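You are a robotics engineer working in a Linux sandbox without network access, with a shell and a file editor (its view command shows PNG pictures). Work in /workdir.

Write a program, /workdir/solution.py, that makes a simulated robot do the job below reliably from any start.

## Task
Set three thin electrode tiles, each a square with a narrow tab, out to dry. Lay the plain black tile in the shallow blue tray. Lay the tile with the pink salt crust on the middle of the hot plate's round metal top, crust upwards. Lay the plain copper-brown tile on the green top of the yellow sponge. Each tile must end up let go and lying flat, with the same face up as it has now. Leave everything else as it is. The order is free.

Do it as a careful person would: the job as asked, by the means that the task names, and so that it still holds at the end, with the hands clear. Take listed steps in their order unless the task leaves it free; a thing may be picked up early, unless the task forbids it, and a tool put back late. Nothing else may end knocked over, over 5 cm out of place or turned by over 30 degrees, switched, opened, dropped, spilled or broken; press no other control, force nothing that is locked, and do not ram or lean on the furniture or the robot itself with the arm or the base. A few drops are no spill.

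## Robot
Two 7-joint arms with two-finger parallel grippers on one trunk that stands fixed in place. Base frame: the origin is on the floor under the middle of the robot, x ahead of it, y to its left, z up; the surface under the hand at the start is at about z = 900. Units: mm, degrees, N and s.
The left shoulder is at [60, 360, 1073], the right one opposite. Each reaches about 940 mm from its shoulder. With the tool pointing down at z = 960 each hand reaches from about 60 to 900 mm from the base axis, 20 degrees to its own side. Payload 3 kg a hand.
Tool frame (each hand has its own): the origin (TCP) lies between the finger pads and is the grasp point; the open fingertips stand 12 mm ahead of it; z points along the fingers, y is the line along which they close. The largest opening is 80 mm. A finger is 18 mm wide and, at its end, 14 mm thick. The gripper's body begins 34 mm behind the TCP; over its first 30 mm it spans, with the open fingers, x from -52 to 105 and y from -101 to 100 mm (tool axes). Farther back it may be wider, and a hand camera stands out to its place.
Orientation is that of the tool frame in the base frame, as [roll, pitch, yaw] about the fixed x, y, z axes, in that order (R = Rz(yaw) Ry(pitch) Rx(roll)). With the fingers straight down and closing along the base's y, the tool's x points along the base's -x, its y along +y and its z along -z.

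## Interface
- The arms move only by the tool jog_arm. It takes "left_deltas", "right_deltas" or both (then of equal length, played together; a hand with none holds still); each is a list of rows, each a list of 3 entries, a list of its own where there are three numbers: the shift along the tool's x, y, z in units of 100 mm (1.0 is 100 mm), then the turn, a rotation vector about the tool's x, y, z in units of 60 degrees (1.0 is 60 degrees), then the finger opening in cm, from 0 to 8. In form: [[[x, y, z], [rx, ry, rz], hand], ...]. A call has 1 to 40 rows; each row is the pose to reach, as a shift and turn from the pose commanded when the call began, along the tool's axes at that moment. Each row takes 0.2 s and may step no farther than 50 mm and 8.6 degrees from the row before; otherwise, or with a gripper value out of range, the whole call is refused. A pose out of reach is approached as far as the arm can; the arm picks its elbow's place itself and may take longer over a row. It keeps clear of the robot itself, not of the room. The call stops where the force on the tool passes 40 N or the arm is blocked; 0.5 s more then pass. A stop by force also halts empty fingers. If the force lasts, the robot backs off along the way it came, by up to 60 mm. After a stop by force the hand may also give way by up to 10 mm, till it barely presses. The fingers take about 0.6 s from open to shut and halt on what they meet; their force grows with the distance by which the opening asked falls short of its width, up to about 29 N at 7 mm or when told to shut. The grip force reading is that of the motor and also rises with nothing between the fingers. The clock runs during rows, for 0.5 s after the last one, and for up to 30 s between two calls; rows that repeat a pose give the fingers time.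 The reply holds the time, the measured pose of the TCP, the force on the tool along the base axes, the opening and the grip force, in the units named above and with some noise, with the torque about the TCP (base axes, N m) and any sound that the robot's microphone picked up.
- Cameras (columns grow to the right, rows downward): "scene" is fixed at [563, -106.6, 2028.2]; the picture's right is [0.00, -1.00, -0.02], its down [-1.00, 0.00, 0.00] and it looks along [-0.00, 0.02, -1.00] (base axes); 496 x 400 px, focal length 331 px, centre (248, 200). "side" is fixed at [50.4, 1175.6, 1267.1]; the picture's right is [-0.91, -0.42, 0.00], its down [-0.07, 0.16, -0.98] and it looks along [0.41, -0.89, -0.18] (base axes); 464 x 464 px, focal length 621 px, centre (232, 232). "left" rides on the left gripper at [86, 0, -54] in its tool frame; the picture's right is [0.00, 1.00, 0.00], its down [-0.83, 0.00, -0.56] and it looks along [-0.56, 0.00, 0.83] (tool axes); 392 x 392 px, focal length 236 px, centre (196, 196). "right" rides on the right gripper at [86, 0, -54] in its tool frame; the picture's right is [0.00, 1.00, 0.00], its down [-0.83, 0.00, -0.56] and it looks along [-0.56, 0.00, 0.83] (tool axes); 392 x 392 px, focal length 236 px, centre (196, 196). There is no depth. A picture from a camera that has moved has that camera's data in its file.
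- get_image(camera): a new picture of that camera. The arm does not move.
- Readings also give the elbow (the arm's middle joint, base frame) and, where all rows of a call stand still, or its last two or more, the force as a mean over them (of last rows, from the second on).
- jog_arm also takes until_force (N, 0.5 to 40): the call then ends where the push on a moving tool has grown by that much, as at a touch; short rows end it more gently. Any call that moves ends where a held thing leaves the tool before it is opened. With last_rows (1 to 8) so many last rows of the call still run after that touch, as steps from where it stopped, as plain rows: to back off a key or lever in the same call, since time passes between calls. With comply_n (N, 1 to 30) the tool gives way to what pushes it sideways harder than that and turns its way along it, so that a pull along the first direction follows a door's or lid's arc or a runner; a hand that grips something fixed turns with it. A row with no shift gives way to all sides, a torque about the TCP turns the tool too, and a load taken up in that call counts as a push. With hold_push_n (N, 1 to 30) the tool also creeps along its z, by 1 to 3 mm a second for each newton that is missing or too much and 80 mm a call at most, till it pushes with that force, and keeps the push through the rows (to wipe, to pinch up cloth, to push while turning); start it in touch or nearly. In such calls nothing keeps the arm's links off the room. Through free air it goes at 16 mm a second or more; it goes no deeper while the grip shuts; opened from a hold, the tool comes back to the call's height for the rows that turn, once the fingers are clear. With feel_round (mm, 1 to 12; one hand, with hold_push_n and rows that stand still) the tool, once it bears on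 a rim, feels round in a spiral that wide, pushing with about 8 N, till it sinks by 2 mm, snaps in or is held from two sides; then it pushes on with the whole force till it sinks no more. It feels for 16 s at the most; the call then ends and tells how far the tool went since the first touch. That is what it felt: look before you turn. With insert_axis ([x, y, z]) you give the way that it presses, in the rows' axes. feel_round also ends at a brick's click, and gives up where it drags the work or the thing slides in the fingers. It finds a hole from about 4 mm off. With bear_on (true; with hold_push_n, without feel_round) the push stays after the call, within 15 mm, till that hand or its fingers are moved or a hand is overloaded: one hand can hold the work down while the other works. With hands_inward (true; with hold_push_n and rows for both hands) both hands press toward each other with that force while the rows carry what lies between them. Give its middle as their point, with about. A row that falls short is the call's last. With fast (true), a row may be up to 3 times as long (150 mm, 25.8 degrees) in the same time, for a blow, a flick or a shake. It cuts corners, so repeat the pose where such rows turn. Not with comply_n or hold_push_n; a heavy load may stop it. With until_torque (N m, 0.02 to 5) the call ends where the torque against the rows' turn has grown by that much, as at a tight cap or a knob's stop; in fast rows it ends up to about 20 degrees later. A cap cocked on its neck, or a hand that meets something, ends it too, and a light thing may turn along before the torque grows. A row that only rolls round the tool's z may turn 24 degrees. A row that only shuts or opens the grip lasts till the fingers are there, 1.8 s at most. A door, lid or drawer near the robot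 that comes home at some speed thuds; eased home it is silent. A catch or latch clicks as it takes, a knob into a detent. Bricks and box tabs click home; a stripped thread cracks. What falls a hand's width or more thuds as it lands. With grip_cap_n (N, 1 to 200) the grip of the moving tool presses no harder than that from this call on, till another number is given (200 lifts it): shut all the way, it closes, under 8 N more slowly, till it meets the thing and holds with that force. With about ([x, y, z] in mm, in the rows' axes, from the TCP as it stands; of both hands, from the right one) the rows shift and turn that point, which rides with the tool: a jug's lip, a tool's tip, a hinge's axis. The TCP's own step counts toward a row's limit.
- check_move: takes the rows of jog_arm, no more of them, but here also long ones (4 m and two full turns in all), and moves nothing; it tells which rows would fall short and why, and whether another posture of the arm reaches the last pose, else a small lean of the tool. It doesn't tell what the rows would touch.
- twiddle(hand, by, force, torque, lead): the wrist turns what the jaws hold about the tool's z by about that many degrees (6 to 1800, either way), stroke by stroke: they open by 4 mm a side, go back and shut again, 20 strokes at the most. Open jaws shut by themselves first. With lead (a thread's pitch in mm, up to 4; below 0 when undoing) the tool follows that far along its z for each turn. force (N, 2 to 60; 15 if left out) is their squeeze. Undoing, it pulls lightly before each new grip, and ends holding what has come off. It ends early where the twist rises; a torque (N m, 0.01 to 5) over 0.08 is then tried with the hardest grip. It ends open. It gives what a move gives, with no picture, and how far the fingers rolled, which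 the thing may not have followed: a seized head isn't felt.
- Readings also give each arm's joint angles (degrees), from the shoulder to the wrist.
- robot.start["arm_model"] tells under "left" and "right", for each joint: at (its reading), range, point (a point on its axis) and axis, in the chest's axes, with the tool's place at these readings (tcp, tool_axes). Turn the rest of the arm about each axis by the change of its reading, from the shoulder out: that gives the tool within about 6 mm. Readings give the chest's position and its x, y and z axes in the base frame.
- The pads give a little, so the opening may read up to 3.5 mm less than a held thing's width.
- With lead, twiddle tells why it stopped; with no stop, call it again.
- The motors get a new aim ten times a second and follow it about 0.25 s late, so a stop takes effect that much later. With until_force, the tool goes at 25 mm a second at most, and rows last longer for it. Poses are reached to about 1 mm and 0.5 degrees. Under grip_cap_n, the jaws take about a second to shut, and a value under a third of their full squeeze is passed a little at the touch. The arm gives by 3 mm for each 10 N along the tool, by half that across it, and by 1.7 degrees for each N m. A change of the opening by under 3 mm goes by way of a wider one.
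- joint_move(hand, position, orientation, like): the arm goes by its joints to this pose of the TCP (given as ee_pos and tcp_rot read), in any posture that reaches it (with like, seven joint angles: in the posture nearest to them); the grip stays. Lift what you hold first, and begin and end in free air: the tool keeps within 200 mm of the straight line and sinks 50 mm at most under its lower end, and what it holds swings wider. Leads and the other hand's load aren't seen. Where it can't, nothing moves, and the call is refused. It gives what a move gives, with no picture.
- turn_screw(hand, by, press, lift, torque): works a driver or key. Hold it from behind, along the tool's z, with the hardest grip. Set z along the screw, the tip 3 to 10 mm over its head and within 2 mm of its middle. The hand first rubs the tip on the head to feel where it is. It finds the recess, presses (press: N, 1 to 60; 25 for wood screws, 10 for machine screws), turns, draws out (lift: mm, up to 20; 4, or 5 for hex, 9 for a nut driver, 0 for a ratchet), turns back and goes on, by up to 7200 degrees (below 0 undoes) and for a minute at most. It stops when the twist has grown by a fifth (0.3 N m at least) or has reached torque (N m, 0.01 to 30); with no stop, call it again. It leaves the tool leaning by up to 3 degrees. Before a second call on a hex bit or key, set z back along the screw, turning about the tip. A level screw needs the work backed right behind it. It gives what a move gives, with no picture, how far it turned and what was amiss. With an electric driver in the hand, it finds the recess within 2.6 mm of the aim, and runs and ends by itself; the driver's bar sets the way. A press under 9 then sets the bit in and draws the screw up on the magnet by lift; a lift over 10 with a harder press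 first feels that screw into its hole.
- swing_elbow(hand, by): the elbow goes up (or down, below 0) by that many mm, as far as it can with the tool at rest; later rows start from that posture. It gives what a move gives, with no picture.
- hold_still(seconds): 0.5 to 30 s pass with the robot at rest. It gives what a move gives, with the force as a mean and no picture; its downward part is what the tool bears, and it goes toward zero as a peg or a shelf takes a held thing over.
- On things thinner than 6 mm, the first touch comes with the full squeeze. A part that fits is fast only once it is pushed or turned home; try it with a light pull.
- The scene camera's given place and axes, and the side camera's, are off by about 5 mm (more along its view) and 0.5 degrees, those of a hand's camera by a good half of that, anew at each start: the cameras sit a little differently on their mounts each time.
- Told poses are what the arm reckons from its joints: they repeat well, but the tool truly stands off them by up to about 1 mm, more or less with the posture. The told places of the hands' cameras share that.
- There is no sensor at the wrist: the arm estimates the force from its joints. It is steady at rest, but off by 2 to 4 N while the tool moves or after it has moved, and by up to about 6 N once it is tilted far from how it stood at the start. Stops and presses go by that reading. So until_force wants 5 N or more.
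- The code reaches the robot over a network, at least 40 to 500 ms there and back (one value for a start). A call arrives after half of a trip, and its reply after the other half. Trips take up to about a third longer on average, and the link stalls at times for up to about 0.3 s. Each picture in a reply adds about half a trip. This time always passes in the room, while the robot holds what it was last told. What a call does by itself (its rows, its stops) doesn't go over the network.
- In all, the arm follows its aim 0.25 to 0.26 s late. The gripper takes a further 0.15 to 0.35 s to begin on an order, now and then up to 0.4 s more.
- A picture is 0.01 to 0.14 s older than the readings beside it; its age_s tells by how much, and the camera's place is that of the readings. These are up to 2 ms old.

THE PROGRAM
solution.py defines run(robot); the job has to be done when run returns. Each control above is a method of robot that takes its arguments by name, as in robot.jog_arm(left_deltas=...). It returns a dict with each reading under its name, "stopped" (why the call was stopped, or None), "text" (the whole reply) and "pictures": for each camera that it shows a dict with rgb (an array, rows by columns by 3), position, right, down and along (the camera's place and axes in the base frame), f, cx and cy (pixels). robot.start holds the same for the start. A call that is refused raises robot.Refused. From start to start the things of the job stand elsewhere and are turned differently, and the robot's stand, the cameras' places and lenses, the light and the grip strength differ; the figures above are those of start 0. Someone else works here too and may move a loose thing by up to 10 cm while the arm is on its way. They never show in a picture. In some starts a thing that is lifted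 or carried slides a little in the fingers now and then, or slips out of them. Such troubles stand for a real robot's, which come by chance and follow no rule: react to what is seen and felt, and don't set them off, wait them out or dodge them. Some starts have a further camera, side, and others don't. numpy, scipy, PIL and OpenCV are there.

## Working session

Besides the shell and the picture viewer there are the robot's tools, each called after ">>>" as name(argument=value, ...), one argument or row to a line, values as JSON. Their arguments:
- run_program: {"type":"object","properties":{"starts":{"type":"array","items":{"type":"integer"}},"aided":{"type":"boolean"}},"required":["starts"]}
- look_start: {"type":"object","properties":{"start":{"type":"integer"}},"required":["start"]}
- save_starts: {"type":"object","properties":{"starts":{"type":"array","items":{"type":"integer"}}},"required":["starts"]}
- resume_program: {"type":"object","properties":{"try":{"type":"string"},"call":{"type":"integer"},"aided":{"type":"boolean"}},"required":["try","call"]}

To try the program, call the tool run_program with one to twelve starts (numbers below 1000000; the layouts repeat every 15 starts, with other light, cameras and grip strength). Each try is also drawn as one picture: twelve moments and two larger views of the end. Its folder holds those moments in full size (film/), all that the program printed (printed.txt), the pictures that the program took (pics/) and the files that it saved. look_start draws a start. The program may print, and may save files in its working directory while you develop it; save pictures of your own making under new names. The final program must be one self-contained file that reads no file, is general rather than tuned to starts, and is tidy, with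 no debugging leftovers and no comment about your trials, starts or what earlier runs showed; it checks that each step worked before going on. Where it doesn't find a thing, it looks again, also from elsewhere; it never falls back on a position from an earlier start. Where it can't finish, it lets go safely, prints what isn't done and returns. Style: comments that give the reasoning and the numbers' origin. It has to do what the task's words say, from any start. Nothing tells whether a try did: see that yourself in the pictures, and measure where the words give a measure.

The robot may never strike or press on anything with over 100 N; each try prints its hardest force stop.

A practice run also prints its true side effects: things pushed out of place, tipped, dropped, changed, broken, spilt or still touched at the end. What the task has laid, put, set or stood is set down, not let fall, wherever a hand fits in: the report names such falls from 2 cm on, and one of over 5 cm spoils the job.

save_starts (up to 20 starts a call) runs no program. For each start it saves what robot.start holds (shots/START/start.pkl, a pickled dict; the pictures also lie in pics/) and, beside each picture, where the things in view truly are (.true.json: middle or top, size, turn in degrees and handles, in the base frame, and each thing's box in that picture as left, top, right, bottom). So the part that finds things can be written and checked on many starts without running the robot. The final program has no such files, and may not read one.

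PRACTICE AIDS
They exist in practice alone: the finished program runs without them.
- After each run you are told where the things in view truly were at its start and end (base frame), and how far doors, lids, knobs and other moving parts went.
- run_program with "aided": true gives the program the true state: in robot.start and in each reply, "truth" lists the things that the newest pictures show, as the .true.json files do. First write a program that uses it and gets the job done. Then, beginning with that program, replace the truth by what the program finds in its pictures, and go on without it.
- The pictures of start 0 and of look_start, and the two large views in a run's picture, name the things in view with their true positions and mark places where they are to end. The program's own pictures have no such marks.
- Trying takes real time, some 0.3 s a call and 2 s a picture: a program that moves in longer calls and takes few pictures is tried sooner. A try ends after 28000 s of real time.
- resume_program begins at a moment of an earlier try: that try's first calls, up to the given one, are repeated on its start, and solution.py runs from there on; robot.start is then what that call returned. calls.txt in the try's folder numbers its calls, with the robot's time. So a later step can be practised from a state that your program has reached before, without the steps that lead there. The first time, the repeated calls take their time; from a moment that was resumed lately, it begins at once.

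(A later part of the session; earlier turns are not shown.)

```bash
cd /workdir; sed -n 1,350p src/p6_job.py
```

```text
# ---- The job -------------------------------------------------------------------------------------------------------

class Stuck(Exception):
    """The step in hand cannot be finished."""


class Dropped(Exception):
    """The tile has left the fingers."""


@dataclass
class Load:
    """A tile in the hand."""
    arm: Arm
    tile: Thing
    grip: Grip
    hold: np.ndarray
    rim: np.ndarray    # points round the tile in the tool's frame


# The left hand's places for the survey (x, y, pitch, turn); the right hand's are their mirror image. They are 250 mm
# over the bench, which clears what stands there, and about 130 mm apart, so that each spot shows in several pictures
# and from different sides.
STATIONS = ([(300, y, -30, 0) for y in (450, 320, 190, 60)]
            + [(420, y, -25, turn) for y, turn in ((60, 70), (190, -70), (320, 70), (450, -70))]
            + [(540, y, -12, 0) for y in (450, 320, 190, 60)]
            + [(650, y, 0, -35) for y in (40, 170, 300, 430)]
            + [(650, y, -10, 35) for y in (370, 240, 110, -20)])
THINGS = (*TILES, *TARGETS.values())


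def window(pose, half):
    """A grid of 2 mm cells that reaches this far round a pose."""
    return Grid(pose[0] - half, pose[1] - half, 2, (half, half))


def shift_between(a, b, period=360):
    """About how far a thing's rim moves between two poses: a degree is 0.7 mm at a tile's corner."""
    return np.linalg.norm(a[:2] - b[:2]) + 0.7 * abs(wrap(a[5] - b[5], period))


class Job:
    """The steps of the job. Only one arm works at a time, with the other one parked."""

    def __init__(self, robot):
        self.robot = robot
        self.arms = [Arm(robot, hand) for hand in HANDS]
        self.poses = {}             # where each thing was last seen or put
        self.room = None
        self.load = None
        self.tray_home = None       # where the tray stood, if it has been moved aside
        self.vessel_slide = None    # the beaker that has been moved aside, and along which way
        self.undone = {}

    # Seeing

    def picture(self, arm):
        """A new view from the hand, without its fingers and the tile in them."""
        hidden = finger_shapes(arm.pose, arm.gap)
        if self.load:
            square = np.pad(oblong(70, 70), ((0, 0), (0, 1)))
            hidden.append(placed(square, held_at(arm.pose, self.load.hold)))
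        return View(self.robot.get_image(camera=arm.hand)["pictures"][arm.hand], hidden)

    def view(self, arm):
        view = self.picture(arm)
        view.prepare(arm.mount, arm.grey)
        return view

    def sweep(self, offset=0):
        """Views of the whole bench from both hands, which also calibrate their cameras."""
        views = []
        for arm in self.arms:
            self.take_turn(arm)
            self.clear_off(arm)
            own = []
            for x, y, pitch, turn in STATIONS:
                station = [x - offset, (y + offset) * arm.side, BENCH + 250, 180, pitch, 180 + turn * arm.side]
                arm.move(np.array(station), wait=1, opening=80)
                own.append(self.picture(arm))
            arm.mount = calibrate(own)
            arm.grey = np.median(np.concatenate([v.rgb[v.clear > 0][::50] for v in own]), 0)
            for view in own:
                view.prepare(arm.mount, arm.grey)
            views += own
        return views

    def views_round(self, place, count, distance):
        """Views of a place from different sides."""
        arm = self.arm_for(place)
        return [self.view(arm) for pose in viewpoints(arm, self.room, place, count, distance, hand_balls(80))
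                if self.travel(arm, pose, 80)]

    def survey(self):
        """Find the things and map the room; where one is missing, sweep again from other places."""
        views = []
        for offset in (0, 50):
            views += self.sweep(offset)
            for thing in THINGS:
                pose = None if thing in self.poses else find(thing, views, AREA, [BENCH + thing.height])
                if pose is not None:
                    self.poses[thing] = pose
            if self.poses.keys() >= set(THINGS):
                break
        self.room = Room(views, self.poses)
        # The black tile may have to be taken from among the glassware, so the map must be best round it.
        if BLACK in self.poses:
            views += self.views_round(self.poses[BLACK] + flat(40, 0, 40, 0), 10, 200)
            self.room = Room(views, self.poses)

    def look(self, arm, thing, within, least=0.25):
        """One picture from where the hand is; true if it shows the thing about where it should be.

        The more of the thing the hand and its load cover, the lower the least score must be.
        """
        expected = self.poses[thing]
        grid = window(expected, 100 + max(30, within))
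        pose = find(thing, [self.view(arm)], grid, [expected[2]], least, expected)
        if pose is None or shift_between(pose, expected, thing.period) > within:
            return False
        self.note(thing, pose)
        return True

    def locate(self, thing):
        """Look for the thing from a few sides, then from farther round, then all over the bench.

        The second reach takes in the 100 mm by which someone may have moved it.
        """
        expected = self.poses.get(thing)
        likely, pose = {BENCH + thing.height}, None
        if expected is not None:
            likely.add(expected[2])
            views = []
            for count, distance, reach, least in ((3, 180, 80, 0.85), (6, 240, 150, 0.6)):
                views += self.views_round(expected, count, distance)
                pose = find(thing, views, window(expected, 70 + reach), likely)
                if thing in TILES and len(views) > 1:
                    low = np.maximum(expected[:2] - reach, [self.room.edge, -np.inf])
                    score, pose = find_askew(thing, views, low, low + 2 * reach, pose)
                    # Three views settle only a clear, level tile; anything else is judged from all nine.
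                    if score < least or leans(pose) and count == 3:
                        pose = None
                if pose is not None:
                    break
        if pose is None:
            pose = find(thing, self.sweep(25), AREA, likely)
        if pose is None:
            raise Stuck(f"the {thing.name} is not to be seen")
        # The tray's floor, 4 mm up, is hard to tell from the bench by parallax.
        if thing in TILES and not leans(pose) and 0 < self.at_rest(thing, pose)[2] - pose[2] < 6:
            pose = self.at_rest(thing, pose)
        self.note(thing, pose)

    def note(self, thing, pose):
        """Keep a new pose; of the yaws that look alike, the one nearest to the old."""
        old = self.poses.get(thing, pose)[5]
        self.poses[thing] = np.r_[pose[:5], old + wrap(pose[5] - old, thing.period)]

    # Moving

    def arm_for(self, pose):
        """The arm on that side; in the middle the left one, which serves the hot plate."""
        return self.arms[int(pose[1] < -20)]

    def balls(self, opening):
        """The shape of the hand with the tile in it, if any."""
        if not self.load:
            return hand_balls(opening)
        return np.r_[hand_balls(opening), np.pad(self.load.rim, ((0, 0), (0, 1)), constant_values=2)]

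    def clear_off(self, arm):
        """A hand that is low among the things can't go straight to the survey's height."""
        if arm.pose[2] < BENCH + 200 and self.room:
            self.park(arm)

    def park(self, arm):
        """Put the hand high up beside its shoulder, out of the other one's way."""
        rest = np.array([260, 640 * arm.side, BENCH + 380, 180, 0, 180])
        for _ in range(3 if self.room else 0):
            if np.abs(arm.pose - rest).max() > 10 and not self.go(arm, rest):
                # With no path from here, try from nearer the height between the clutter and the shelf.
                arm.move(raised(arm.pose, np.clip(BENCH + 200 - arm.pose[2], -30, 60)), step=15)
        if np.abs(arm.pose - rest).max() > 10:
            arm.move(np.r_[330, arm.pose[1], BENCH + 250, arm.pose[3:]], rest)
        arm.straighten()

    def take_turn(self, arm):
        self.park(self.arms[1 - self.arms.index(arm)])

    def go(self, arm, goal):
        """Move along the best path that the robot says it reaches; at half speed with a tile."""
        cargo = -self.load.hold[:3] @ axes_of(self.load.hold) if self.load else None
        for path in routes(arm, self.room, goal, self.balls(arm.gap), cargo)[:6]:
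            if arm.reaches(path):
                arrived = arm.move(*path, step=25 if self.load else 45, wait=1)
                self.check_hold(arm)
                return arrived
        return False

    def travel(self, arm, goal, opening=None):
        """Go to the goal, by way of the parking place if there is no direct path; true if the hand got there."""
        self.take_turn(arm)
        if opening is not None and opening != arm.opening:
            arm.move(arm.pose, opening=opening, grip_cap_n=200)
        arm.stop = None
        if self.go(arm, goal):
            return True
        if arm.stop:
            return False
        if not self.load:
            self.park(arm)
        return self.go(arm, goal)

    def lower(self, arm, goal, beyond=0):
        """Straight down to the goal, or beyond it till a touch; gives how far above the goal the hand stopped.

        The force reading is off by up to 4 N in motion, so 6 N is a touch, and an early stop is tried once more.
        """
        goal = np.r_[goal[:5], arm.pose[5] + wrap(goal[5] - arm.pose[5])]
        for _ in range(2):
            if shift_between(arm.pose, goal) > 0.5:
                arm.move(raised(goal, arm.pose[2] - goal[2]), step=20, wait=1)
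                self.check_hold(arm)
        for _ in range(2):
            # The last 7 mm go at about 6 mm a second: a stop takes a quarter second to work, and the bench is hard.
            last = [raised(goal, z) for z in np.arange(min(7, arm.pose[2] - goal[2] - 1), -beyond, -1.25)]
            arm.move(*last, raised(goal, -beyond), step=8, until_force=6)
            self.check_hold(arm)
            if not arm.stop or arm.pose[2] - goal[2] < 3:
                break
        if arm.pose[2] - goal[2] > 2.5:
            self.room.bumps = np.r_[self.room.bumps, [goal]]
        return arm.pose[2] - goal[2]

    def rise(self, arm, height=HOVER):
        arm.move(raised(arm.pose, height), step=12, wait=1)
        self.check_hold(arm)

    def hover(self, arm, thing, goal, opening):
        """Go over a thing and look; true if it still lies within 6 mm of where the move was planned for."""
        planned, above = self.poses[thing], raised(goal, HOVER + thing.hollow)
        if not self.travel(arm, above, opening):
            self.room.bumps = np.r_[self.room.bumps, [goal]]
            return False
        # One picture can't place a leaning tile; the grip will show whether it was there.
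        if leans(planned) or self.look(arm, thing, 6):
            return True
        self.locate(thing)
        return shift_between(planned, self.poses[thing], thing.period) < 6 and self.travel(arm, above, opening)

    # Sliding

    def slide(self, thing, plan):
        """Press on the thing and move it along the track, as long as the pictures show that it comes along."""
        arm = plan.arm
        if not self.hover(arm, thing, compose(plan.track[0], plan.hold), plan.opening):
            return
        start = self.poses[thing]
        if abs(self.lower(arm, compose(start, plan.hold), 5)) < 4:
            # The pads grip better than the bench does; 10 N is well over the force reading's error. The push works
            # along the tool, so a leaning finger presses by the arm's give instead: 2 mm are about 7 N.
            push = {"hold_push_n": 10}
            if plan.opening == 80:
                push = {}
                arm.move(raised(arm.pose, -2))
            track = in_steps(plan.track, 15, 5)
            for part in np.array_split(track, int(np.ceil(len(track) / 9))):
                hands = compose(part, plan.hold)
                hands[:, 2] = arm.pose[2]
                moved = arm.move(*hands, **push)
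                x, y, *_, yaw = held_at(arm.pose, plan.hold)
                self.poses[thing] = flat(x, y, start[2], yaw)
                if not moved or push and not self.look(arm, thing, 15, 0.1):
                    break
        self.rise(arm, HOVER + thing.hollow)
        if not self.look(arm, thing, 30):
            self.locate(thing)

    def at_edge(self, tile):
        """Whether the tab points out over the bench's edge, with the tile's weight 15 mm or more behind it."""
        x, yaw = self.poses[tile][[0, 5]]
        return 15 < x - self.room.edge < 31 and abs(wrap(yaw - 180)) < 14

    def bring_to_edge(self, tile, carrier):
        """Slide a thin tile to the edge where the carrier can take it, moving the tray off its way if need be."""
        room = self.room
        for _ in range(12):
            if self.at_edge(tile) and OVER_EDGE.best(carrier, room, tile)[0] > 5:
                return
            # With its middle 24 mm in, the whole tab and 7 mm of the square stick out.
            x, yaw = room.edge + 24 - self.poses[tile][0], wrap(180 - self.poses[tile][5])

            def worth(goals):
                return OVER_EDGE.worth(carrier, room, tile, goals, np.zeros(len(goals)), 0)

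            def plan(reach=250, **options):
                return max((plan_slide(arm, room, tile, [x, -reach, yaw - 4], [x, reach, yaw + 4], worth, **options)
                            for arm in self.arms), key=lambda p: p.worth + 6 * (p.arm is carrier))

            best = plan()
            if best.worth < 8 and TRAY in self.poses:
                way = plan(ignore=[TRAY])
                if way.worth > best.worth + 4:
                    self.move_tray_off(tile, way.track)
                    continue
            if best.worth < 2:    # close to a shoulder, only a tilted hand reaches, and the way to a free edge is long
                best = plan(reach=400, pitch=30)
            if best.worth < 2:
                break
            self.slide(tile, best)
        raise Stuck("it could not be slid to the bench's edge")

    def move_tray(self, reach, turn, worth):
        """Slide the tray by at most this shift and turn to where worth rates it best."""
        limits = np.array([reach, reach, turn])
        plan = best_of(plan_slide(arm, self.room, TRAY, -limits, limits, worth) for arm in self.arms)
        if plan.worth > 0 and self.hover(plan.arm, TRAY, compose(plan.track[0], plan.hold), plan.opening):
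            self.tray_home = self.poses[TRAY] if self.tray_home is None else self.tray_home
            self.slide(TRAY, plan)

    def move_tray_off(self, tile, track):
        """Slide the tray clear of a tile's track."""
        way = cKDTree(placed(tile.outline * [1, 1, 0, 0], track)[..., :2].reshape(-1, 2))
        rim = TRAY.outline[::3] * [1, 1, 0, 0]
        self.move_tray(160, 20, lambda goals: way.query(placed(rim, goals)[..., :2])[0].min(1) - 5)

    def make_room_at_tray(self):
        """Where the hand would not fit over the tray, shift it by less than the 50 mm and 30 degrees allowed."""
        def free(poses):
            return np.max([room_to_lay(arm, self.room, BLACK, poses).max(0) for arm in self.arms], 0)

        now = free(self.poses[TRAY])
        if self.tray_home is None and now < 4:
            reach, turn = (20, 12) if now > -12 else (29, 23)
            self.move_tray(reach, turn, lambda goals: 10 + free(goals))

    def put_tray_back(self):
        for _ in range(5):
            if self.tray_home is None or shift_between(self.tray_home, self.poses[TRAY]) < 8:
                self.tray_home = None
                return
            way = (self.tray_home - self.poses[TRAY])[[0, 1, 5]]
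            plan = best_of(plan_slide(arm, self.room, TRAY, way, way, lambda goals: np.full(len(goals), 25))
                           for arm in self.arms)
            if plan.worth > 0:
                self.slide(TRAY, plan)
        raise Stuck("it could not be slid there")
```

```bash
cd /workdir; sed -n 351,700p src/p6_job.py
```

```text
    def shift_vessel(self, vessel, plan):
        """Take a vessel by its sides and move it along the track, all but touching the bench."""
        arm, goal = plan.arm, compose(plan.track[0], plan.hold)
        if not self.travel(arm, raised(goal, HOVER + vessel.hollow), 80):
            return False
        moved = False
        if self.lower(arm, goal) < 3:
            # Glass is met gently, and held harder only once the gap shows that it is between the fingers.
            arm.move(arm.pose, opening=0, grip_cap_n=5, wait=8)
            if abs(arm.gap - 2 * np.max(vessel.corners)) < 14:
                arm.move(arm.pose, grip_cap_n=15, wait=2)
                moved = arm.move(*raised(compose(plan.track, plan.hold), 1), step=10, wait=1)
                arm.move(raised(arm.pose, -1))
                self.poses[vessel] = levelled(held_at(arm.pose, plan.hold))
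            arm.move(arm.pose, opening=80, wait=3)
        self.rise(arm, HOVER + vessel.hollow)
        return moved

    def move_vessel_off(self, tile, way):
        """Move a small vessel aside if that halves the cost of the tile's way; true if it was moved."""
        near = [v for v, pose in self.room.vessels.items() if np.linalg.norm((pose - way.track[0])[:2]) < 190]
        for vessel in near:
            room = self.room.without(vessel)
            better = way_out(self.arms, room, tile)
            if better.cost > way.cost / 2:
                continue
            self.room, self.poses[vessel] = room, room.vessels[vessel]
            track = cKDTree(better.track[:, :2])
            # The farther from the tile's way the better, beyond the 70 mm that tile and vessel take up.
            plan = best_of(plan_slide(arm, room, vessel, [-250, -250, 0], [250, 250, 0],
                                      lambda goals: (track.query(goals[:, :2])[0] - 70) / 5, opening=80, pitch=25)
                           for arm in self.arms)
            self.vessel_slide = vessel, plan
            return plan.worth > 3 and self.shift_vessel(vessel, plan)
        return False

    def put_vessel_back(self):
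        """Bring the vessel back along the way it came."""
        vessel, plan = self.vessel_slide
        rim = placed(BLACK.outline, self.poses[BLACK])[:, :2]
        if cKDTree(rim).query(plan.track[:, :2])[0].min() < np.max(vessel.corners) - 3:
            raise Stuck("the black tile lies in its way")
        for _ in range(4):
            stands = np.linalg.norm((plan.track - self.poses[vessel])[:, :2], axis=1)
            if stands[0] < 10:
                return
            track = np.r_[[self.poses[vessel]], plan.track[:max(1, stands.argmin())][::-1]]
            self.shift_vessel(vessel, Slide(0, plan.arm, track, plan.hold, 80))
        raise Stuck("it could not be gripped")

    # Carrying

    def at_rest(self, tile, pose):
        """Where a tile that is let go at this pose comes to lie: on the bench or on one of the targets."""
        cell, level = tuple(AREA.index(pose).astype(int).clip(0, np.array(AREA.shape) - 1)), BENCH
        for target in self.poses.keys() & TARGETS.values():
            if footprint(target.corners, self.poses[target])[cell]:
                level = self.poses[target][2] - target.hollow
        return flat(*pose[:2], level + tile.height, pose[5])

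    def check_hold(self, arm):
        """Raises Dropped where the hand should hold a tile and its opening shows that it doesn't."""
        if self.load and not (self.load.grip.fits(arm.gap) and "left the tool" not in (arm.stop or "")):
            self.release(arm)
            raise Dropped

    def pick(self, arm, tile, grip, hold):
        """Grip the tile and lift it; false, with the tile looked for anew, where that didn't work."""
        goal = arm.unwound(compose(self.poses[tile], hold))
        # Fingers that are wide open hide less of the tile.
        wide = self.room.clearance(raised(goal, HOVER), hand_balls(80)) > 10
        if not self.hover(arm, tile, goal, 80 if wide else grip.opening):
            return False
        arm.move(arm.pose, opening=grip.opening)
        pose = self.poses[tile]
        allowance = 2.5 + grip.depth * self.perched(tile)
        if self.lower(arm, compose(pose, hold), 0 if grip.depth else 4) < allowance:
            # A slow first closing lets the tile line itself up between the pads.
            arm.move(arm.pose, opening=0, grip_cap_n=5, wait=6)
            arm.move(arm.pose, grip_cap_n=200, wait=2)
            if grip.fits(arm.gap):
                rim = placed(tile.outline[::4] * [1, 1, 0, 0], pose)
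                self.load = Load(arm, tile, grip, hold_of(pose, arm.pose), (rim - arm.pose[:3]) @ axes_of(arm.pose))
                self.rise(arm, 16 + grip.depth)
                return True
            arm.move(arm.pose, opening=grip.opening)
        self.rise(arm)
        self.locate(tile)
        return False

    def release(self, arm):
        """Open the hand, lift it and see where the tile lies."""
        load, self.load = self.load, None
        self.poses[load.tile] = self.at_rest(load.tile, held_at(arm.pose, load.hold))
        arm.move(arm.pose, opening=load.grip.opening, wait=2)
        self.rise(arm, 40)
        self.locate(load.tile)

    def set_aside(self, arm):
        """Put the tile in the hand down on a free patch, where its tab can be taken."""
        tile, hold, room = self.load.tile, self.load.hold, self.room
        floor, target, carrier = room.floor(tile), self.poses[TARGETS[tile]], self.carrier(tile)

        def score(guesses):
            spots = np.insert(guesses, [2, 2, 2], [BENCH + tile.height, 0, 0], 1)
            hands = laying(arm, tile, hold, spots)
            # A free circle of 75 mm holds the tile whichever way its tab points.
            free = np.min([sample(floor, AREA.index(spots)[:, ::-1]).clip(max=100) - 75,
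                           room_over(arm, room, hands, hand_balls(self.load.grip.opening)),
                           BY_TAB.worth(carrier, room, tile, spots, 0 * guesses[:, 0], 0)], 0)
            return (free - np.linalg.norm((hands - arm.pose) * [1, 1, 0, 0, 0, 1], axis=1) / 60
                    - np.linalg.norm((spots - target)[:, :2], axis=1) / 60)

        for _ in range(4):
            (x, y, yaw), _ = evolve(score, [room.edge + 75, -400, 0], [room.edge + 230, 400, 360])
            spot = flat(x, y, BENCH + tile.height, yaw)
            goal = laying(arm, tile, hold, spot)
            # A tile that was taken aslant hangs lower than the fingers.
            droop = max(0, BENCH - placed(self.load.rim, goal)[:, 2].min())
            if self.travel(arm, raised(goal, 15 + droop)):
                break
            self.rise(arm, 25)
        else:
            goal = raised(arm.pose, goal[2] - arm.pose[2])
        self.lower(arm, goal)
        self.release(arm)

    def carrier(self, tile):
        """The arm on the target's side, unless the target is too near its shoulder or hemmed in."""
        pose = self.poses[TARGETS[tile]]
        return max(self.arms, key=lambda arm: min(12, room_to_lay(arm, self.room, tile, pose).max())
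                   + 3 * (arm is self.arm_for(pose)))

    def lay(self, arm):
        """Carry the tile to its target, look at that from close by, and lower the tile onto it.

        The first lookout is low and 50 mm short of the bed, so that the tile doesn't hide the target; the second is
        straight over the bed. The higher ones show more, and the highest only serves to find a target that has been
        moved. Where nothing works, the tile is put down and the target looked for with an empty hand.
        """
        tile, hold = self.load.tile, self.load.hold
        target = TARGETS[tile]
        turns, over = TURNS[target], target.hollow + 13
        # Lengthwise on the sponge is neater than across it, and that is neater than askew.
        neatness = np.select([turns % target.period == 0, turns % 90 == 0], [25, 12], 5)

        def hand_for(turn, shift=0, height=0):
            return laying(arm, tile, hold, compose(bed(tile, self.poses[target], turn), flat(-shift, 0, height, 0)))

        for shift, height, within in 2 * ((50, over, 30), (0, HOVER + 15, 30), (10, 100, 30), (30, 210, 160)):
            free = room_to_lay(arm, self.room, tile, self.poses[target], hold)
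            effort = np.abs([hand_for(turn)[5] - arm.pose[5] for turn in turns])
            best = np.argmax(np.minimum(free, neatness) - effort / 40 - 99 * (free < -2))
            lookout = hand_for(turns[best], shift, height)
            if free[best] < -2 or room_for(arm, self.room, lookout, self.balls(10)) < min(8, free[best] - 1):
                continue
            before = self.poses[target]
            if not (self.travel(arm, lookout) and self.look(arm, target, within, 0.15) and within == 30):
                continue
            # Two sightings must agree; each is good to about 3 mm.
            if shift_between(before, self.poses[target], target.period) < 8:
                if self.lower(arm, hand_for(turns[best])) < 3:
                    return self.release(arm)
                self.rise(arm, over)
                break
        self.set_aside(arm)
        self.locate(target)

    # Deciding

    def best_grip(self, tile, *grips):
        """The best of these grips with either arm: worth, hold, arm and grip."""
        return max(((*grip.best(arm, self.room, tile), arm, grip) for arm in self.arms for grip in grips),
                   key=lambda option: option[0])

    def free_up(self, tile):
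        """One step towards getting a hemmed-in tile out; false where it had best be gripped as it lies."""
        way = way_out(self.arms, self.room, tile)
        # A way of that cost has less than about 8 mm of clearance for most of its length.
        if way.cost > 5000 and not self.vessel_slide and self.move_vessel_off(tile, way):
            return True
        if len(way.track) > 1:
            plan = plan_drag(self.arms, self.room, way)
            if plan.worth > -2:
                self.slide(tile, plan)
                return True
        return False

    def nudge(self, tile):
        """Press on a perched tile and draw it a little: downhill, into its bed, or till its tab sticks out."""
        pose, miss = self.poses[tile], self.miss(tile)
        if leans(pose):
            way = 30 * unit(axes_of(pose)[:2, 2])
        else:
            way = miss[:2] if abs(miss[2]) < 3 else 25 * axes_of(pose)[:2, 0]
        # Pressing 10 mm ahead of its middle, where it is surely borne, doesn't tip it over.
        spot = pose[:3] + 10 * unit(np.cross(axes_of(pose)[:, 2], [way[1], -way[0], 0]))
        way[0] = max(way[0], self.room.edge + 35 - pose[0])
        ends = np.array([spot, spot + [*way, 0]]).T

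        def plan(arm):
            def hands(guesses):
                return touching(*ends, 0, guesses[..., :1], arm.middle + guesses[..., 1:], 0)

            best, worth = evolve(lambda t: room_over(arm, self.room, hands(t), HAND_BALLS).min(1) - np.abs(t[:, 0]) / 8,
                                 [-35, -160], [35, 160], 300)
            return worth, arm, hands(best)

        worth, arm, (first, last) = max(map(plan, self.arms), key=lambda option: option[0])
        if worth < -2:
            raise Stuck("there is no room for the hand round it")
        if self.travel(arm, raised(first, HOVER + 10), 0):
            if self.lower(arm, first, 8) < 15:
                arm.move(arm.pose + (last - first), step=1.5, hold_push_n=8)
            self.rise(arm, 50)
        self.locate(tile)

    def take_down(self, tile):
        """One step towards getting a tile that lies on or against something back to the bare bench."""
        pose, room = self.poses[tile], self.room
        grips = [TAB_IN_AIR, SIDES_IN_AIR] if tile is BLACK else [TAB_IN_AIR]
        worth, hold, arm, grip = self.best_grip(tile, *grips)
        # A nudge may drag along what the tile lies on. The black tile can do without one on top of something, but
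        # there the grip's depth and the map's allowances count against it by up to 8 mm, so the grip is felt for.
        on_top = tile is BLACK and pose[2] > BENCH + 20 and worth > -8
        if (worth > -2 or on_top) and self.pick(arm, tile, grip, hold):
            # What it lay on may have shifted, and may have parts that stand up round it: keep well over all that.
            self.rise(arm, 25)
            self.room = room.with_mound(pose)
            try:
                self.set_aside(arm)
            finally:
                self.room = room
        elif (leans(pose) or not on_top) and self.perched(tile) and not self.laid(tile):
            self.nudge(tile)

    def fetch(self, tile):
        """One step towards having a tile that lies on the bench on its target."""
        if tile is BLACK:
            self.make_room_at_tray()
        carrier, grip = self.carrier(tile), BY_TAB if tile is BLACK else OVER_EDGE
        if grip is OVER_EDGE:
            self.bring_to_edge(tile, carrier)
        worth, hold = grip.best(carrier, self.room, tile)
        if worth > 15 or grip is OVER_EDGE:
            if self.pick(carrier, tile, grip, hold):
                self.lay(carrier)
            return
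        # The map's allowances come to about 2 mm, so down to that worth a grip may be felt for.
        worth, hold, arm, grip = self.best_grip(tile, BY_SIDES, TAB_ASLANT)
        if worth < 10 and self.free_up(tile):
            return
        if worth < -2:
            raise Stuck("there is no room for the hand round it")
        if self.pick(arm, tile, grip, hold):
            self.set_aside(arm)

    def miss(self, tile):
        """The way from the tile to the nearest of its beds on the target."""
        target = TARGETS[tile]
        misses = np.array([bed(tile, self.poses[target], turn) for turn in TURNS[target]]) - self.poses[tile]
        return misses[np.abs(wrap(misses[:, 5])).argmin(), :3]

    def laid(self, tile):
        """Whether the tile lies level, at its target's height, and within a fifth of its width of its bed."""
        miss = self.miss(tile)
        return not leans(self.poses[tile]) and abs(miss[2]) < 3 and np.linalg.norm(miss[:2]) < 12

    def perched(self, tile):
        """Whether the tile lies on or against something other than the bench."""
        return leans(self.poses[tile]) or self.poses[tile][2] > BENCH + tile.height + 3

    def look_again(self, tile):
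        """Check on a laid tile. If it is still level and as high, it has moved along with its target, if at all."""
        before, target = self.poses[tile], TARGETS[tile]
        self.locate(tile)
        after = self.poses[tile]
        if target is not PLATE and abs(after[2] - before[2]) < 2 and not leans(after):
            self.poses[target] = compose(after, hold_of(before, self.poses[target]))

    def settle(self, tile):
        """See to it that the tile lies on its target."""
        for thing in {tile, TARGETS[tile]} - self.poses.keys():
            self.locate(thing)
        if self.laid(tile):
            self.look_again(tile)
        for _ in range(20):
            if self.laid(tile):
                return
            with suppress(Dropped):
                (self.take_down if self.perched(tile) else self.fetch)(tile)
        raise Stuck("it took too many attempts")

    def let_go(self):
        """After a step has broken off: lower whatever is held till it rests, open the hands and lift them."""
        load, self.load = self.load, None
        if load:
            load.arm.move(raised(load.arm.pose, BENCH + 12 - load.arm.pose[2]), step=5, until_force=6)
            self.poses[load.tile] = self.at_rest(load.tile, held_at(load.arm.pose, load.hold))
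        for arm in self.arms:
            arm.move(arm.pose, opening=arm.opening or min(arm.gap + 16, 80), wait=3)
            arm.move(raised(arm.pose, np.clip(BENCH + 120 - arm.pose[2], 0, 50)), step=12)

    def attempt(self, what, step, *things):
        """Do a step; where it can't be finished, let go and remember why."""
        self.undone.pop(what, None)
        try:
            step(*things)
        except Exception as trouble:    # whatever the reason, the hands must not be left holding or pressing
            self.undone[what] = trouble
            self.let_go()

    def do_round(self):
        """The black tile goes last, so that the tray is still empty if it has to make way for the others."""
        for tile, target in TARGETS.items():
            self.attempt(f"laying the {tile.name} on the {target.name}", self.settle, tile)
            if self.tray_home is not None and not (BLACK in self.poses and self.laid(BLACK)):
                self.attempt("putting the tray back", self.put_tray_back)

    def work(self):
        """The second round checks on each tile and takes up what is left, with a new map if the first one failed."""
        for _ in range(2):
            if self.room is None or self.undone:
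                self.attempt("mapping the bench", self.survey)
            if self.room is not None:
                self.do_round()
        if self.vessel_slide:
            self.attempt("putting the beaker back", self.put_vessel_back)
        for arm in self.arms:
            self.attempt(f"parking the {arm.hand} arm", self.park, arm)
        for what, why in self.undone.items():
            print(f"Not done: {what}; {why}.")


def run(robot):
    Job(robot).work()
```

```bash
cd /workdir; cat src/p4_map.py
```

```text
# ---- The map of the bench ------------------------------------------------------------------------------------------

# All that the hands reach on the bench, in 2 mm cells: about what a pixel of the survey covers.
AREA = Grid(140, -700, 2, (510, 700))
# The heights at which edges are looked for, up to a little under the survey's fingertips.
LEVELS = np.arange(BENCH - 9, BENCH + 215, 3)
# The cameras look down and miss what is overhead: the shelf and the fittings under it. Each is given by how far it
# stands out from the wall and by its height over the bench, measured on the bench with about 20 mm to spare.
OVERHEAD = (380, 580), (140, 430)


def texture(view):
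    """Per pixel: the brightness slope along x and y and the local contrast, normalised; and the sharp edges."""
    grey = np.sqrt(view.rgb.astype(np.float32).mean(-1) + 8)
    smooth = cv2.GaussianBlur(grey, (0, 0), 1.0)
    du, dv = cv2.Sobel(smooth, -1, 1, 0) / 8, cv2.Sobel(smooth, -1, 0, 1) / 8
    rows, columns = np.indices(grey.shape)
    slope = np.hypot(du, dv)
    normal = np.stack([du, dv, -du * columns - dv * rows], -1) @ view.matrix[:, :2]
    normal *= (slope / (np.linalg.norm(normal, axis=-1) + 1e-9))[..., None]
    layers = np.dstack([normal, 0.7 * (smooth - cv2.GaussianBlur(grey, (0, 0), 2.2))])
    power = cv2.GaussianBlur((layers ** 2).sum(-1), (0, 0), 1.0)
    # Most of a picture is plain, so the median is its grain.
    noise = np.median(power)
    layers /= np.sqrt(power + 3 * noise)[..., None]
    sharp = (slope ** 2 > 10 * noise) & (slope >= 0.8 * cv2.dilate(slope, np.ones((3, 3))))
    sharp &= cv2.erode(view.clear, np.ones((7, 7))) > 0
    return np.float32(np.dstack([layers, np.ones_like(grey)]) * view.clear[..., None]), sharp


def edge_points(views):
    """The sharp edge pixels of all views as points in space, and which view each came from.

    A pixel's height is the one at which the other views, laid into that level, agree with it best.
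    """
    layers, sharp = zip(*map(texture, views))
    pixels = [np.argwhere(s)[:, ::-1] for s in sharp]
    source = np.concatenate([np.full(len(p), i) for i, p in enumerate(pixels)])
    own = unit(np.concatenate([l[s][:, :3] for l, s in zip(layers, sharp)]))
    slants = np.concatenate([np.float32(v.rays(p)) for v, p in zip(views, pixels)])
    slants /= np.minimum(slants[:, 2:], -0.05)
    eyes = np.float32([v.position for v in views])[source]
    scores = np.zeros((len(LEVELS), len(source)), np.int8)
    for row, z in zip(scores, LEVELS):
        total = sum(view.onto(l, AREA, z) for view, l in zip(views, layers))
        votes = sample(total, AREA.index(eyes + slants * (z - eyes[:, 2:]))[:, ::-1])
        row[:] = np.clip(100 * (votes[:, :3] * own).sum(1) / (votes[:, 3] + 3), 0, 127).round()
    del layers
    best, score = scores.argmax(0), scores.max(0)
    # The agreement is in per cent. It must be fair, and no level over 12 mm away may come near it.
    good = score > 42
    for level, row in enumerate(scores):
        good &= (np.abs(best - level) <= 4) | (row < 0.8 * score)
    return (eyes + slants * (LEVELS[best][:, None] - eyes[:, 2:]))[good], source[good]


def edge_cloud(views):
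    """The points that three views agree on and that are part of a line; chance matches lie alone."""
    points, source = edge_points(views)
    tree, witnesses = cKDTree(points * [1, 1, 0.7]), []
    for part in np.array_split(tree.data, 10):
        sources = np.sort(np.r_[source, -1][tree.query(part, 24, distance_upper_bound=3.5)[1]], 1)
        witnesses.append((np.diff(sources, axis=1, prepend=-1) > 0).sum(1))
    points = points[np.concatenate(witnesses) >= 3]
    return points[cKDTree(points).query_ball_point(points, 12, return_length=True) >= 20]


def tangents(view, centres, radius):
    """The two places where a view's sight grazes upright cylinders (centres as x + iy), and if it is outside."""
    towards = np.complex64(view.position[0] + 1j * view.position[1]) - centres
    distance = np.abs(towards) + np.float32(1e-3)
    share = np.minimum(radius / distance, 1)
    across = 1j * np.sqrt(1 - share ** 2)
    points = centres + radius * towards / distance * np.stack([share + across, share - across])
    return np.stack([points.real, points.imag], -1), distance > radius + 50


def side_votes(views, layers, centres, radius):
    """How well the views show upright edges on both sides of these cylinders."""
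    total = 0
    for view, layer in zip(views, layers):
        points, aslant = tangents(view, centres, radius)
        total = total + sample(layer, AREA.index(points)[..., ::-1]) * aslant[..., None]
    return (total[..., 0] / (total[..., 1] + 3)).min(0)


def vessel_height(views, centre, radius, vote):
    """How far up a vessel's sides can be followed, across gaps of 28 mm; 0 where too few views show it."""
    heights, radii, total = np.arange(10, 264, 4.0), np.arange(8, radius + 3), 0
    for view in views:
        points, aslant = tangents(view, centre, radii)
        points = np.broadcast_arrays(points[..., 0], points[..., 1], BENCH + heights[:, None, None])
        layer = np.dstack([view.edges[..., 2], view.clear]).astype(np.float32)
        total = total + sample(layer, view.project(np.stack(points, -1))) * aslant[..., None]
    votes = ndimage.uniform_filter1d(total[..., 0] / (total[..., 1] + 2), 5, 0).min(1).max(1)
    witnesses = total[..., 1].mean((1, 2))
    top = 20
    for height in heights[votes > 0.58 * vote]:
        top = height if 0 < height - top <= 28 else top
    if witnesses[7] < 5:
        return 0
    # The top of a tall, slim one passes out of the pictures, so it counts as tall as a measuring cylinder.
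    return 290 if top > min(165, 7 * radius) else top + 8


def vessels(views):
    """Upright cylinders as (centre, radius, vote).

    Glass has hardly any edges but the sides of its silhouette, and these shift with the view and give no points in
    the cloud. So every place and radius is tried against the upright edges 18 to 58 mm over the bench.
    """
    layers = [sum(view.onto(np.dstack([view.edges[..., 2], view.clear]).astype(np.float32), AREA, z)
                  for z in BENCH + np.arange(18, 63, 5)) / 9 for view in views]
    centres = np.complex64(AREA.places()[::2, ::2] @ [1, 1j])
    radii = np.float32(np.arange(12, 42, 3))
    votes = np.array([side_votes(views, layers, centres, r) for r in radii])
    peaks = np.argwhere((votes == ndimage.maximum_filter(votes, 3)) & (votes > 0.18))
    nearby = np.array(list(product(np.arange(-4, 5), repeat=3)))
    guesses = (centres[tuple(peaks[:, 1:].T)][:, None] + nearby[:, :2] @ [1, 1j],
              radii[peaks[:, 0]][:, None] + nearby[:, 2] / 2)
    votes = np.array([side_votes(views, layers, c, r) for c, r in zip(*guesses)])
    centres, radii = (t[np.arange(len(peaks)), votes.argmax(1)] for t in guesses)
    found = []
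    while len(centres):
        votes = side_votes(views, layers, centres, radii)
        best = votes.argmax()
        # Unrelated edges that happen to line up give about 0.2.
        if votes[best] < 0.22:
            break
        centre, radius = centres[best], radii[best]
        found.append((centre, radius, votes[best]))
        for view, layer in zip(views, layers):
            # Edges that this vessel explains are wiped out, or they would make up ghosts beside it.
            for point in tangents(view, centre, radius)[0]:
                ends = AREA.index(view.position[:2] + np.outer([0.6, 1.5], point - view.position[:2]))
                cv2.line(layer, *ends[:, ::-1].round().astype(int).tolist(), (0, 0), 5)
        apart = np.abs(centres - centre) > radius + radii - 3
        centres, radii = centres[apart], radii[apart]
    return found


def bench_bounds(views):
    """The x of the bench's front edge and of the wall: the strongest lines along y, near and far."""
    total = sum(v.onto(np.dstack([v.edges[..., 0], v.clear]).astype(np.float32), AREA, BENCH) for v in views)
    x, y = AREA.places()[:, 0, 0], AREA.places()[0, :, 1]
    lines = (total[..., 0] / (total[..., 1] + 2))[:, np.abs(y) < 400].mean(1)
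    edge = x[np.argmax(lines * (x < 520))]
    return edge, x[np.argmax(lines * (x > edge + 550))]


def unseen(heights, edge, wall, poses):
    """The heights with what the survey cannot see added on the safe side.

    Pillars and conduits at the wall rise out of the pictures, so whatever stands at the wall, or tall in a back
    corner, is taken to go all the way up. The bench's ends get few views; they are taken to be full of instruments
    (140 mm high, and 320 beyond the map), except round the things of the job.
    """
    x, y = np.moveaxis(AREA.places(), -1, 0)
    away = np.min([np.hypot(x - pose[0], y - pose[1]) for pose in poses], 0, initial=999)
    built_in = (x > wall - 3) | (heights > 20) & (x > wall - 45)
    built_in |= (heights > 70) & (x > wall - 170) & (np.abs(y) > 345)
    built_in = ndimage.grey_closing(np.logical_or.accumulate(built_in), (1, 55))
    flanks = (np.abs(y) > 540) & (x > edge + 250) & (away > 140)
    beyond = (np.abs(y) > 695) & (x > edge)
    return np.maximum(heights, np.select([built_in, beyond, flanks], [999, 320, 140]))


def footprint(corners, pose, margin=0):
    """The cells of the map that an outline at this pose covers."""
    corners = placed(np.pad(np.array(corners, float), ((0, 0), (0, 1))), pose)
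    cells = [AREA.index(corners)[:, ::-1].round().astype(np.int32)]
    mask = cv2.fillPoly(np.zeros(AREA.shape, np.uint8), cells, 1)
    return cv2.polylines(mask, cells, True, 1, round(2 * margin / AREA.cell) + 1) > 0


def signed_distance(free):
    """Per cell, the distance in cells to the nearest one that isn't free; below zero inside those."""
    return np.float32(ndimage.distance_transform_edt(free) - (ndimage.distance_transform_edt(~free) - 1).clip(0))


class Room:
    """What stands on the bench: a map of heights, and the things whose poses are kept track of."""
    VOXEL = 4

    def __init__(self, views, poses):
        self.poses = poses
        self.vessels = {}                       # the beakers small enough to be gripped, and where they stood
        self.bumps = np.full((1, 6), 9999.0)    # hand poses that could not be reached, after a far-off dummy
        self.edge, self.wall = bench_bounds(views)
        x = AREA.places()[..., 0]
        heights = np.zeros(AREA.shape)
        points = edge_cloud(views)
        cells = AREA.index(points).round().astype(int)
        inside = ((cells >= 0) & (cells < AREA.shape)).all(1)
        np.maximum.at(heights, tuple(cells[inside].T), np.maximum(points[inside, 2] - BENCH, 1))
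        taken = x < self.edge + 8
        for thing, pose in poses.items():
            # Loose things go by their poses, so their own edges and those of their shadows are taken out.
            if thing is not PLATE:
                heights[footprint(thing.corners, pose, 8 + 0.6 * thing.height)] = 0
                taken |= footprint(thing.corners, pose)
        heights[x < self.edge + 8] = 0
        heights = self.with_vessels(heights, views, taken)
        if PLATE in poses:
            heights[footprint(PLATE.corners, poses[PLATE])] = PLATE.height
        self.set_heights(unseen(heights, self.edge, self.wall, poses.values()))

    def with_vessels(self, cloud, views, taken):
        """The cloud's heights with the vessels added, except where something else has taken the place."""
        heights = cloud.copy()
        for centre, radius, vote in vessels(views):
            foot = flat(centre.real, centre.imag, BENCH, 0)
            disc = footprint((radius + 3) * RING, foot)
            if taken[disc].mean() >= 0.04:
                continue
            height, known = vessel_height(views, centre, radius, vote), cloud[disc].max()
            top = AREA.places()[disc & (cloud > known - 8)] @ [1, 1j] - centre
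            # The cloud knows better where it covers the top, as with a lid, and where the sides are slim and faint.
            # Where it shows three quarters of the rim, the height needs less allowance.
            if np.mean(cloud[disc] > 12) > 0.25 and height < known + 45 or radius < 16 and vote < 0.32:
                height = known
            elif len(set(np.angle(top, deg=True) // 30)) >= 9:
                height -= 15
            height = max(height, known)
            heights[disc] = np.maximum(heights[disc], height)
            # The open fingers pass round a vessel under 58 mm wide; the hand's body lets them go 22 mm down it.
            if 18 < radius < 28.7 and 66 < height < 100:
                self.vessels[round_thing("beaker", radius + 3, height, hollow=22)] = raised(foot, height)
        return heights

    def set_heights(self, heights):
        """Also works out the distance to the nearest obstacle for each voxel. Under 7 mm a height may be a stain."""
        coarse = ndimage.maximum_filter(heights, 2)[::2, ::2]
        levels = np.arange(0, 420, self.VOXEL, dtype=np.float32)
        field = np.array([self.VOXEL * signed_distance(coarse < max(z - 1, 7)) for z in levels])
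        for i, z in reversed(list(enumerate(levels))):
            squares = field[:i + 1].clip(0) ** 2 + (z - levels[:i + 1, None, None]) ** 2
            field[i] = np.sqrt(squares.min(0)) + np.maximum(field[i], z - coarse).clip(max=0)
        self.heights, self.field = heights, np.moveaxis(field, 0, -1)

    def without(self, vessel):
        """The room as it would be with the vessel gone."""
        room = copy(self)
        room.set_heights(self.heights * ~footprint(vessel.corners, self.vessels[vessel], 16))
        return room

    def with_mound(self, pose):
        """The room with an obstacle that reaches 20 mm over a tile at this pose and well past its tab."""
        room = copy(self)
        room.set_heights(np.maximum(self.heights, footprint(85 * RING, levelled(pose)) * (pose[2] - BENCH + 20)))
        return room

    def distance(self, points, skip=()):
        """The distance from each point to the nearest obstacle, leaving out the bench, the tiles and what is
        skipped.
        """
        cells = np.moveaxis(points - [AREA.x, AREA.y, BENCH], -1, 0) / self.VOXEL
        distance = ndimage.map_coordinates(self.field, cells, order=1, mode="nearest")
        for depth, height in OVERHEAD:
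            gaps = ([self.wall - depth, BENCH + height] - points[..., ::2]).clip(0)
            distance = np.minimum(distance, np.linalg.norm(gaps, axis=-1))
        for thing in self.poses.keys() - {*TILES, PLATE, *skip}:
            half = np.max(thing.corners, 0)
            rounding = half[0] * (thing.period == 1)
            local = (points - self.poses[thing][:3]) @ axes_of(self.poses[thing])
            outside = np.abs(local[..., :2]) - half + rounding
            beside = np.linalg.norm(outside.clip(0), axis=-1) - rounding
            # A finger may go inside the tray; its walls and their slope take up 4 mm.
            if thing is TRAY:
                beside = np.maximum(beside, -4 - outside.max(-1))
            distance = np.minimum(distance, np.hypot(beside.clip(0), local[..., 2].clip(0)))
        return distance

    def clearance(self, poses, balls, skip=()):
        """The least gap round the hand's balls at each pose. Only the fingers may come down to the bench."""
        centres = placed(balls, poses)
        body = len(HAND_BALLS)
        over_bench = (centres[..., :body, 2] - balls[:body, 3]).min(-1) - BENCH
        return np.minimum((self.distance(centres, skip) - balls[:, 3]).min(-1), over_bench + 5)

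    def floor(self, *skip):
        """For each cell, the distance to the nearest obstacle to a sliding thing; low marks count 9 mm less."""
        heights = self.heights.copy()
        for thing, pose in self.poses.items():
            if thing not in skip:
                heights[footprint(thing.corners, pose)] = 99
        return np.minimum(AREA.cell * signed_distance(heights < 7), AREA.cell * signed_distance(heights == 0) + 9)
```

```bash
cd /workdir; ls runs/033_start91 | head; ls runs/033_start91/pics | wc -l; cat runs/033_start91/printed.txt; cat dev/track.py; cat dev/t_sp.py | head -40; cat dev/mock.py | head -80
```

```text
calls.txt
film
film.png
pics
printed.txt
solution.py
586
Not done: laying the black tile on the blue tray; the black tile is not to be seen.
import sys,json,glob,numpy as np
from scipy.spatial.transform import Rotation
run=sys.argv[1]; a,b=int(sys.argv[2]),int(sys.argv[3])
T=[l.split()[1] for l in open(f'/workdir/runs/{run}/calls.txt') if 'get_image' in l]
F=sorted(glob.glob(f'/workdir/runs/{run}/pics/*.json'),key=lambda f:int(f.split('/')[-1].split('_')[0])); F=[f for f in F if 'true' not in f and not f.split('/')[-1].startswith('000')]
C=np.array([[0,1,0],[-.83,0,-.56],[-.56,0,.83]]); C/=np.linalg.norm(C,axis=1)[:,None]
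for t,f in zip(T,F):
    if a<=float(t)<=b:
        d=json.load(open(f)); R=np.array([d[k] for k in ('right','down','along')]).T@C; p=np.array(d['position'])-R@[86,0,-54]
        print(t.split('.')[0],f.split('/')[-1][:-5],*p.round().astype(int),'|',*Rotation.from_matrix(R).as_euler('xyz',degrees=True).round().astype(int),end=' ;; ')
from plib import *
import json,glob
from PIL import Image
def view_of(f,gap,load,grey=None):
    d=json.load(open(f[:-3]+'json')); d['rgb']=np.array(Image.open(f).convert('RGB'))
    C=np.array([[0,1,0],[-.83,0,-.56],[-.56,0,.83]]); C=S.unit(C); A=np.array([d[k] for k in ('right','down','along')])
    R=A.T@C; hand=S.pose_of(np.array(d['position'])-R@S.CAMERA,R,np.array([0,0,0,180,0,0.]))
    hid=S.finger_shapes(hand,gap)
    if load: hid.append(S.placed(np.pad(S.oblong(70,70),((0,0),(0,1))),S.held_at(hand,np.array([56,0,5,180,0,0.]))))
    v=S.View(d,hid); v.prepare(np.zeros(6),np.median(v.rgb[v.clear>0],0) if grey is None else grey); return v,hand
if __name__=='__main__':
  for run,name,c in (('032_start76','176_right',(345,-361)),):
    v,hand=view_of(f'/workdir/runs/{run}/pics/{name}.png',8.7,True); print(hand)
    for dx in (0,3,-3):
        exp=S.flat(c[0],c[1]+dx,932,hand[5]+90); g=S.window(exp,130)
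        sc,p=S.search(S.SPONGE,[v],g,932,exp); print(sc,p,S.refine(S.SPONGE,[v],p))
from plib import *
import copy,os
def room_of(run):
    c=f'/tmp/mock_{run}.pkl'
    if not os.path.exists(c):
        P=pickle.load(open(f'/workdir/runs/{run}/room.pkl','rb'))[3]; R=S.Room(run_views(run),{t:P[t.name] for t in S.THINGS})
        pickle.dump((R.edge,R.wall,R.heights,R.field,[(v.corners[0,0],v.height,p) for v,p in R.vessels.items()],P),open(c,'wb'))
    R=S.Room.__new__(S.Room); R.edge,R.wall,R.heights,R.field,v,P=pickle.load(open(c,'rb')); R.poses={t:P[t.name] for t in S.THINGS}
    R.bumps=np.full((1,6),9999.); R.vessels={S.round_thing('beaker',r,h,hollow=22):p for r,h,p in v}; return R
class M(S.Job):
    def __init__(s,R,n):
        super().__init__(Rob(start(n%15))); s.room,s.poses,s.log,s.n=R,R.poses,[],n
    def tc(s,arm,poses,op):
        poses=np.atleast_2d(poses); skip=('table','sbeaker') if s.vessel_slide else ('table',)
        B=S.hand_balls(op); D=(world.sdf(S.placed(B,poses),s.n,skip)-B[:,3]).min()
        c,r=arm.chain.link_balls(arm.chain.reach(poses)[0]); return min(D,(world.sdf(c,s.n,skip)-r).min())
    def slide(s,th,plan): s.log.append('%s%s%.0f/%.0f'%(th.name[2],plan.arm.hand[0],plan.worth,s.tc(plan.arm,S.compose(plan.track,plan.hold),plan.opening))); s.poses[th]=plan.track[-1]
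    def hover(s,*a): return True
    def shift_vessel(s,v,plan): s.log.append('V%.0f'%plan.worth); s.poses[v]=plan.track[-1]; return True
    def pick(s,arm,t,g,h):
        s.log.append('pick%d%s/%.0f'%(g.width,arm.hand[0],s.tc(arm,arm.unwound(S.compose(s.poses[t],h)),g.opening))); s.poses[t]=S.bed(t,s.poses[S.TARGETS[t]],0); return True
    def lay(s,arm): pass
    def set_aside(s,arm): pass
    def make_room_at_tray(s): pass
def play(run,pose):
    n=int(run.split('start')[1]); R=room_of(run); j=M(R,n); R.poses[S.BLACK]=pose; t0=time.time()
    for t in (S.COPPER,S.SALT): R.poses[t]=S.bed(t,R.poses[S.TARGETS[t]],0)
    try: j.settle(S.BLACK); r='ok'
    except S.Stuck as e: r='STUCK@%d,%d'%tuple(j.poses[S.BLACK][:2]-off(n)[:2])
    print(n,'(%d,%d,%d)'%(*(pose[:2]-off(n)[:2]),pose[5]),r,*j.log,'%.0fs'%(time.time()-t0),flush=True)
if __name__=='__main__':
    for arg in sys.argv[1:]:
        run,x0,x1,k=arg.split(','); n=int(run.split('start')[1]); R=room_of(run); rng=np.random.default_rng(n); fl=R.floor(S.BLACK); got=0
        while got<int(k):
            p=S.flat(*(rng.uniform([int(x0),-260],[int(x1),200])+off(n)[:2]),903,rng.uniform(0,360))
            rim=S.placed(S.BLACK.outline*[1,1,0,0],p)
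            if S.rim_room(fl,S.BLACK,p)>6 and world.sdf(np.r_[rim,[p[:3]]],n,('table',)).min()>10: got+=1; play(run,p)
```

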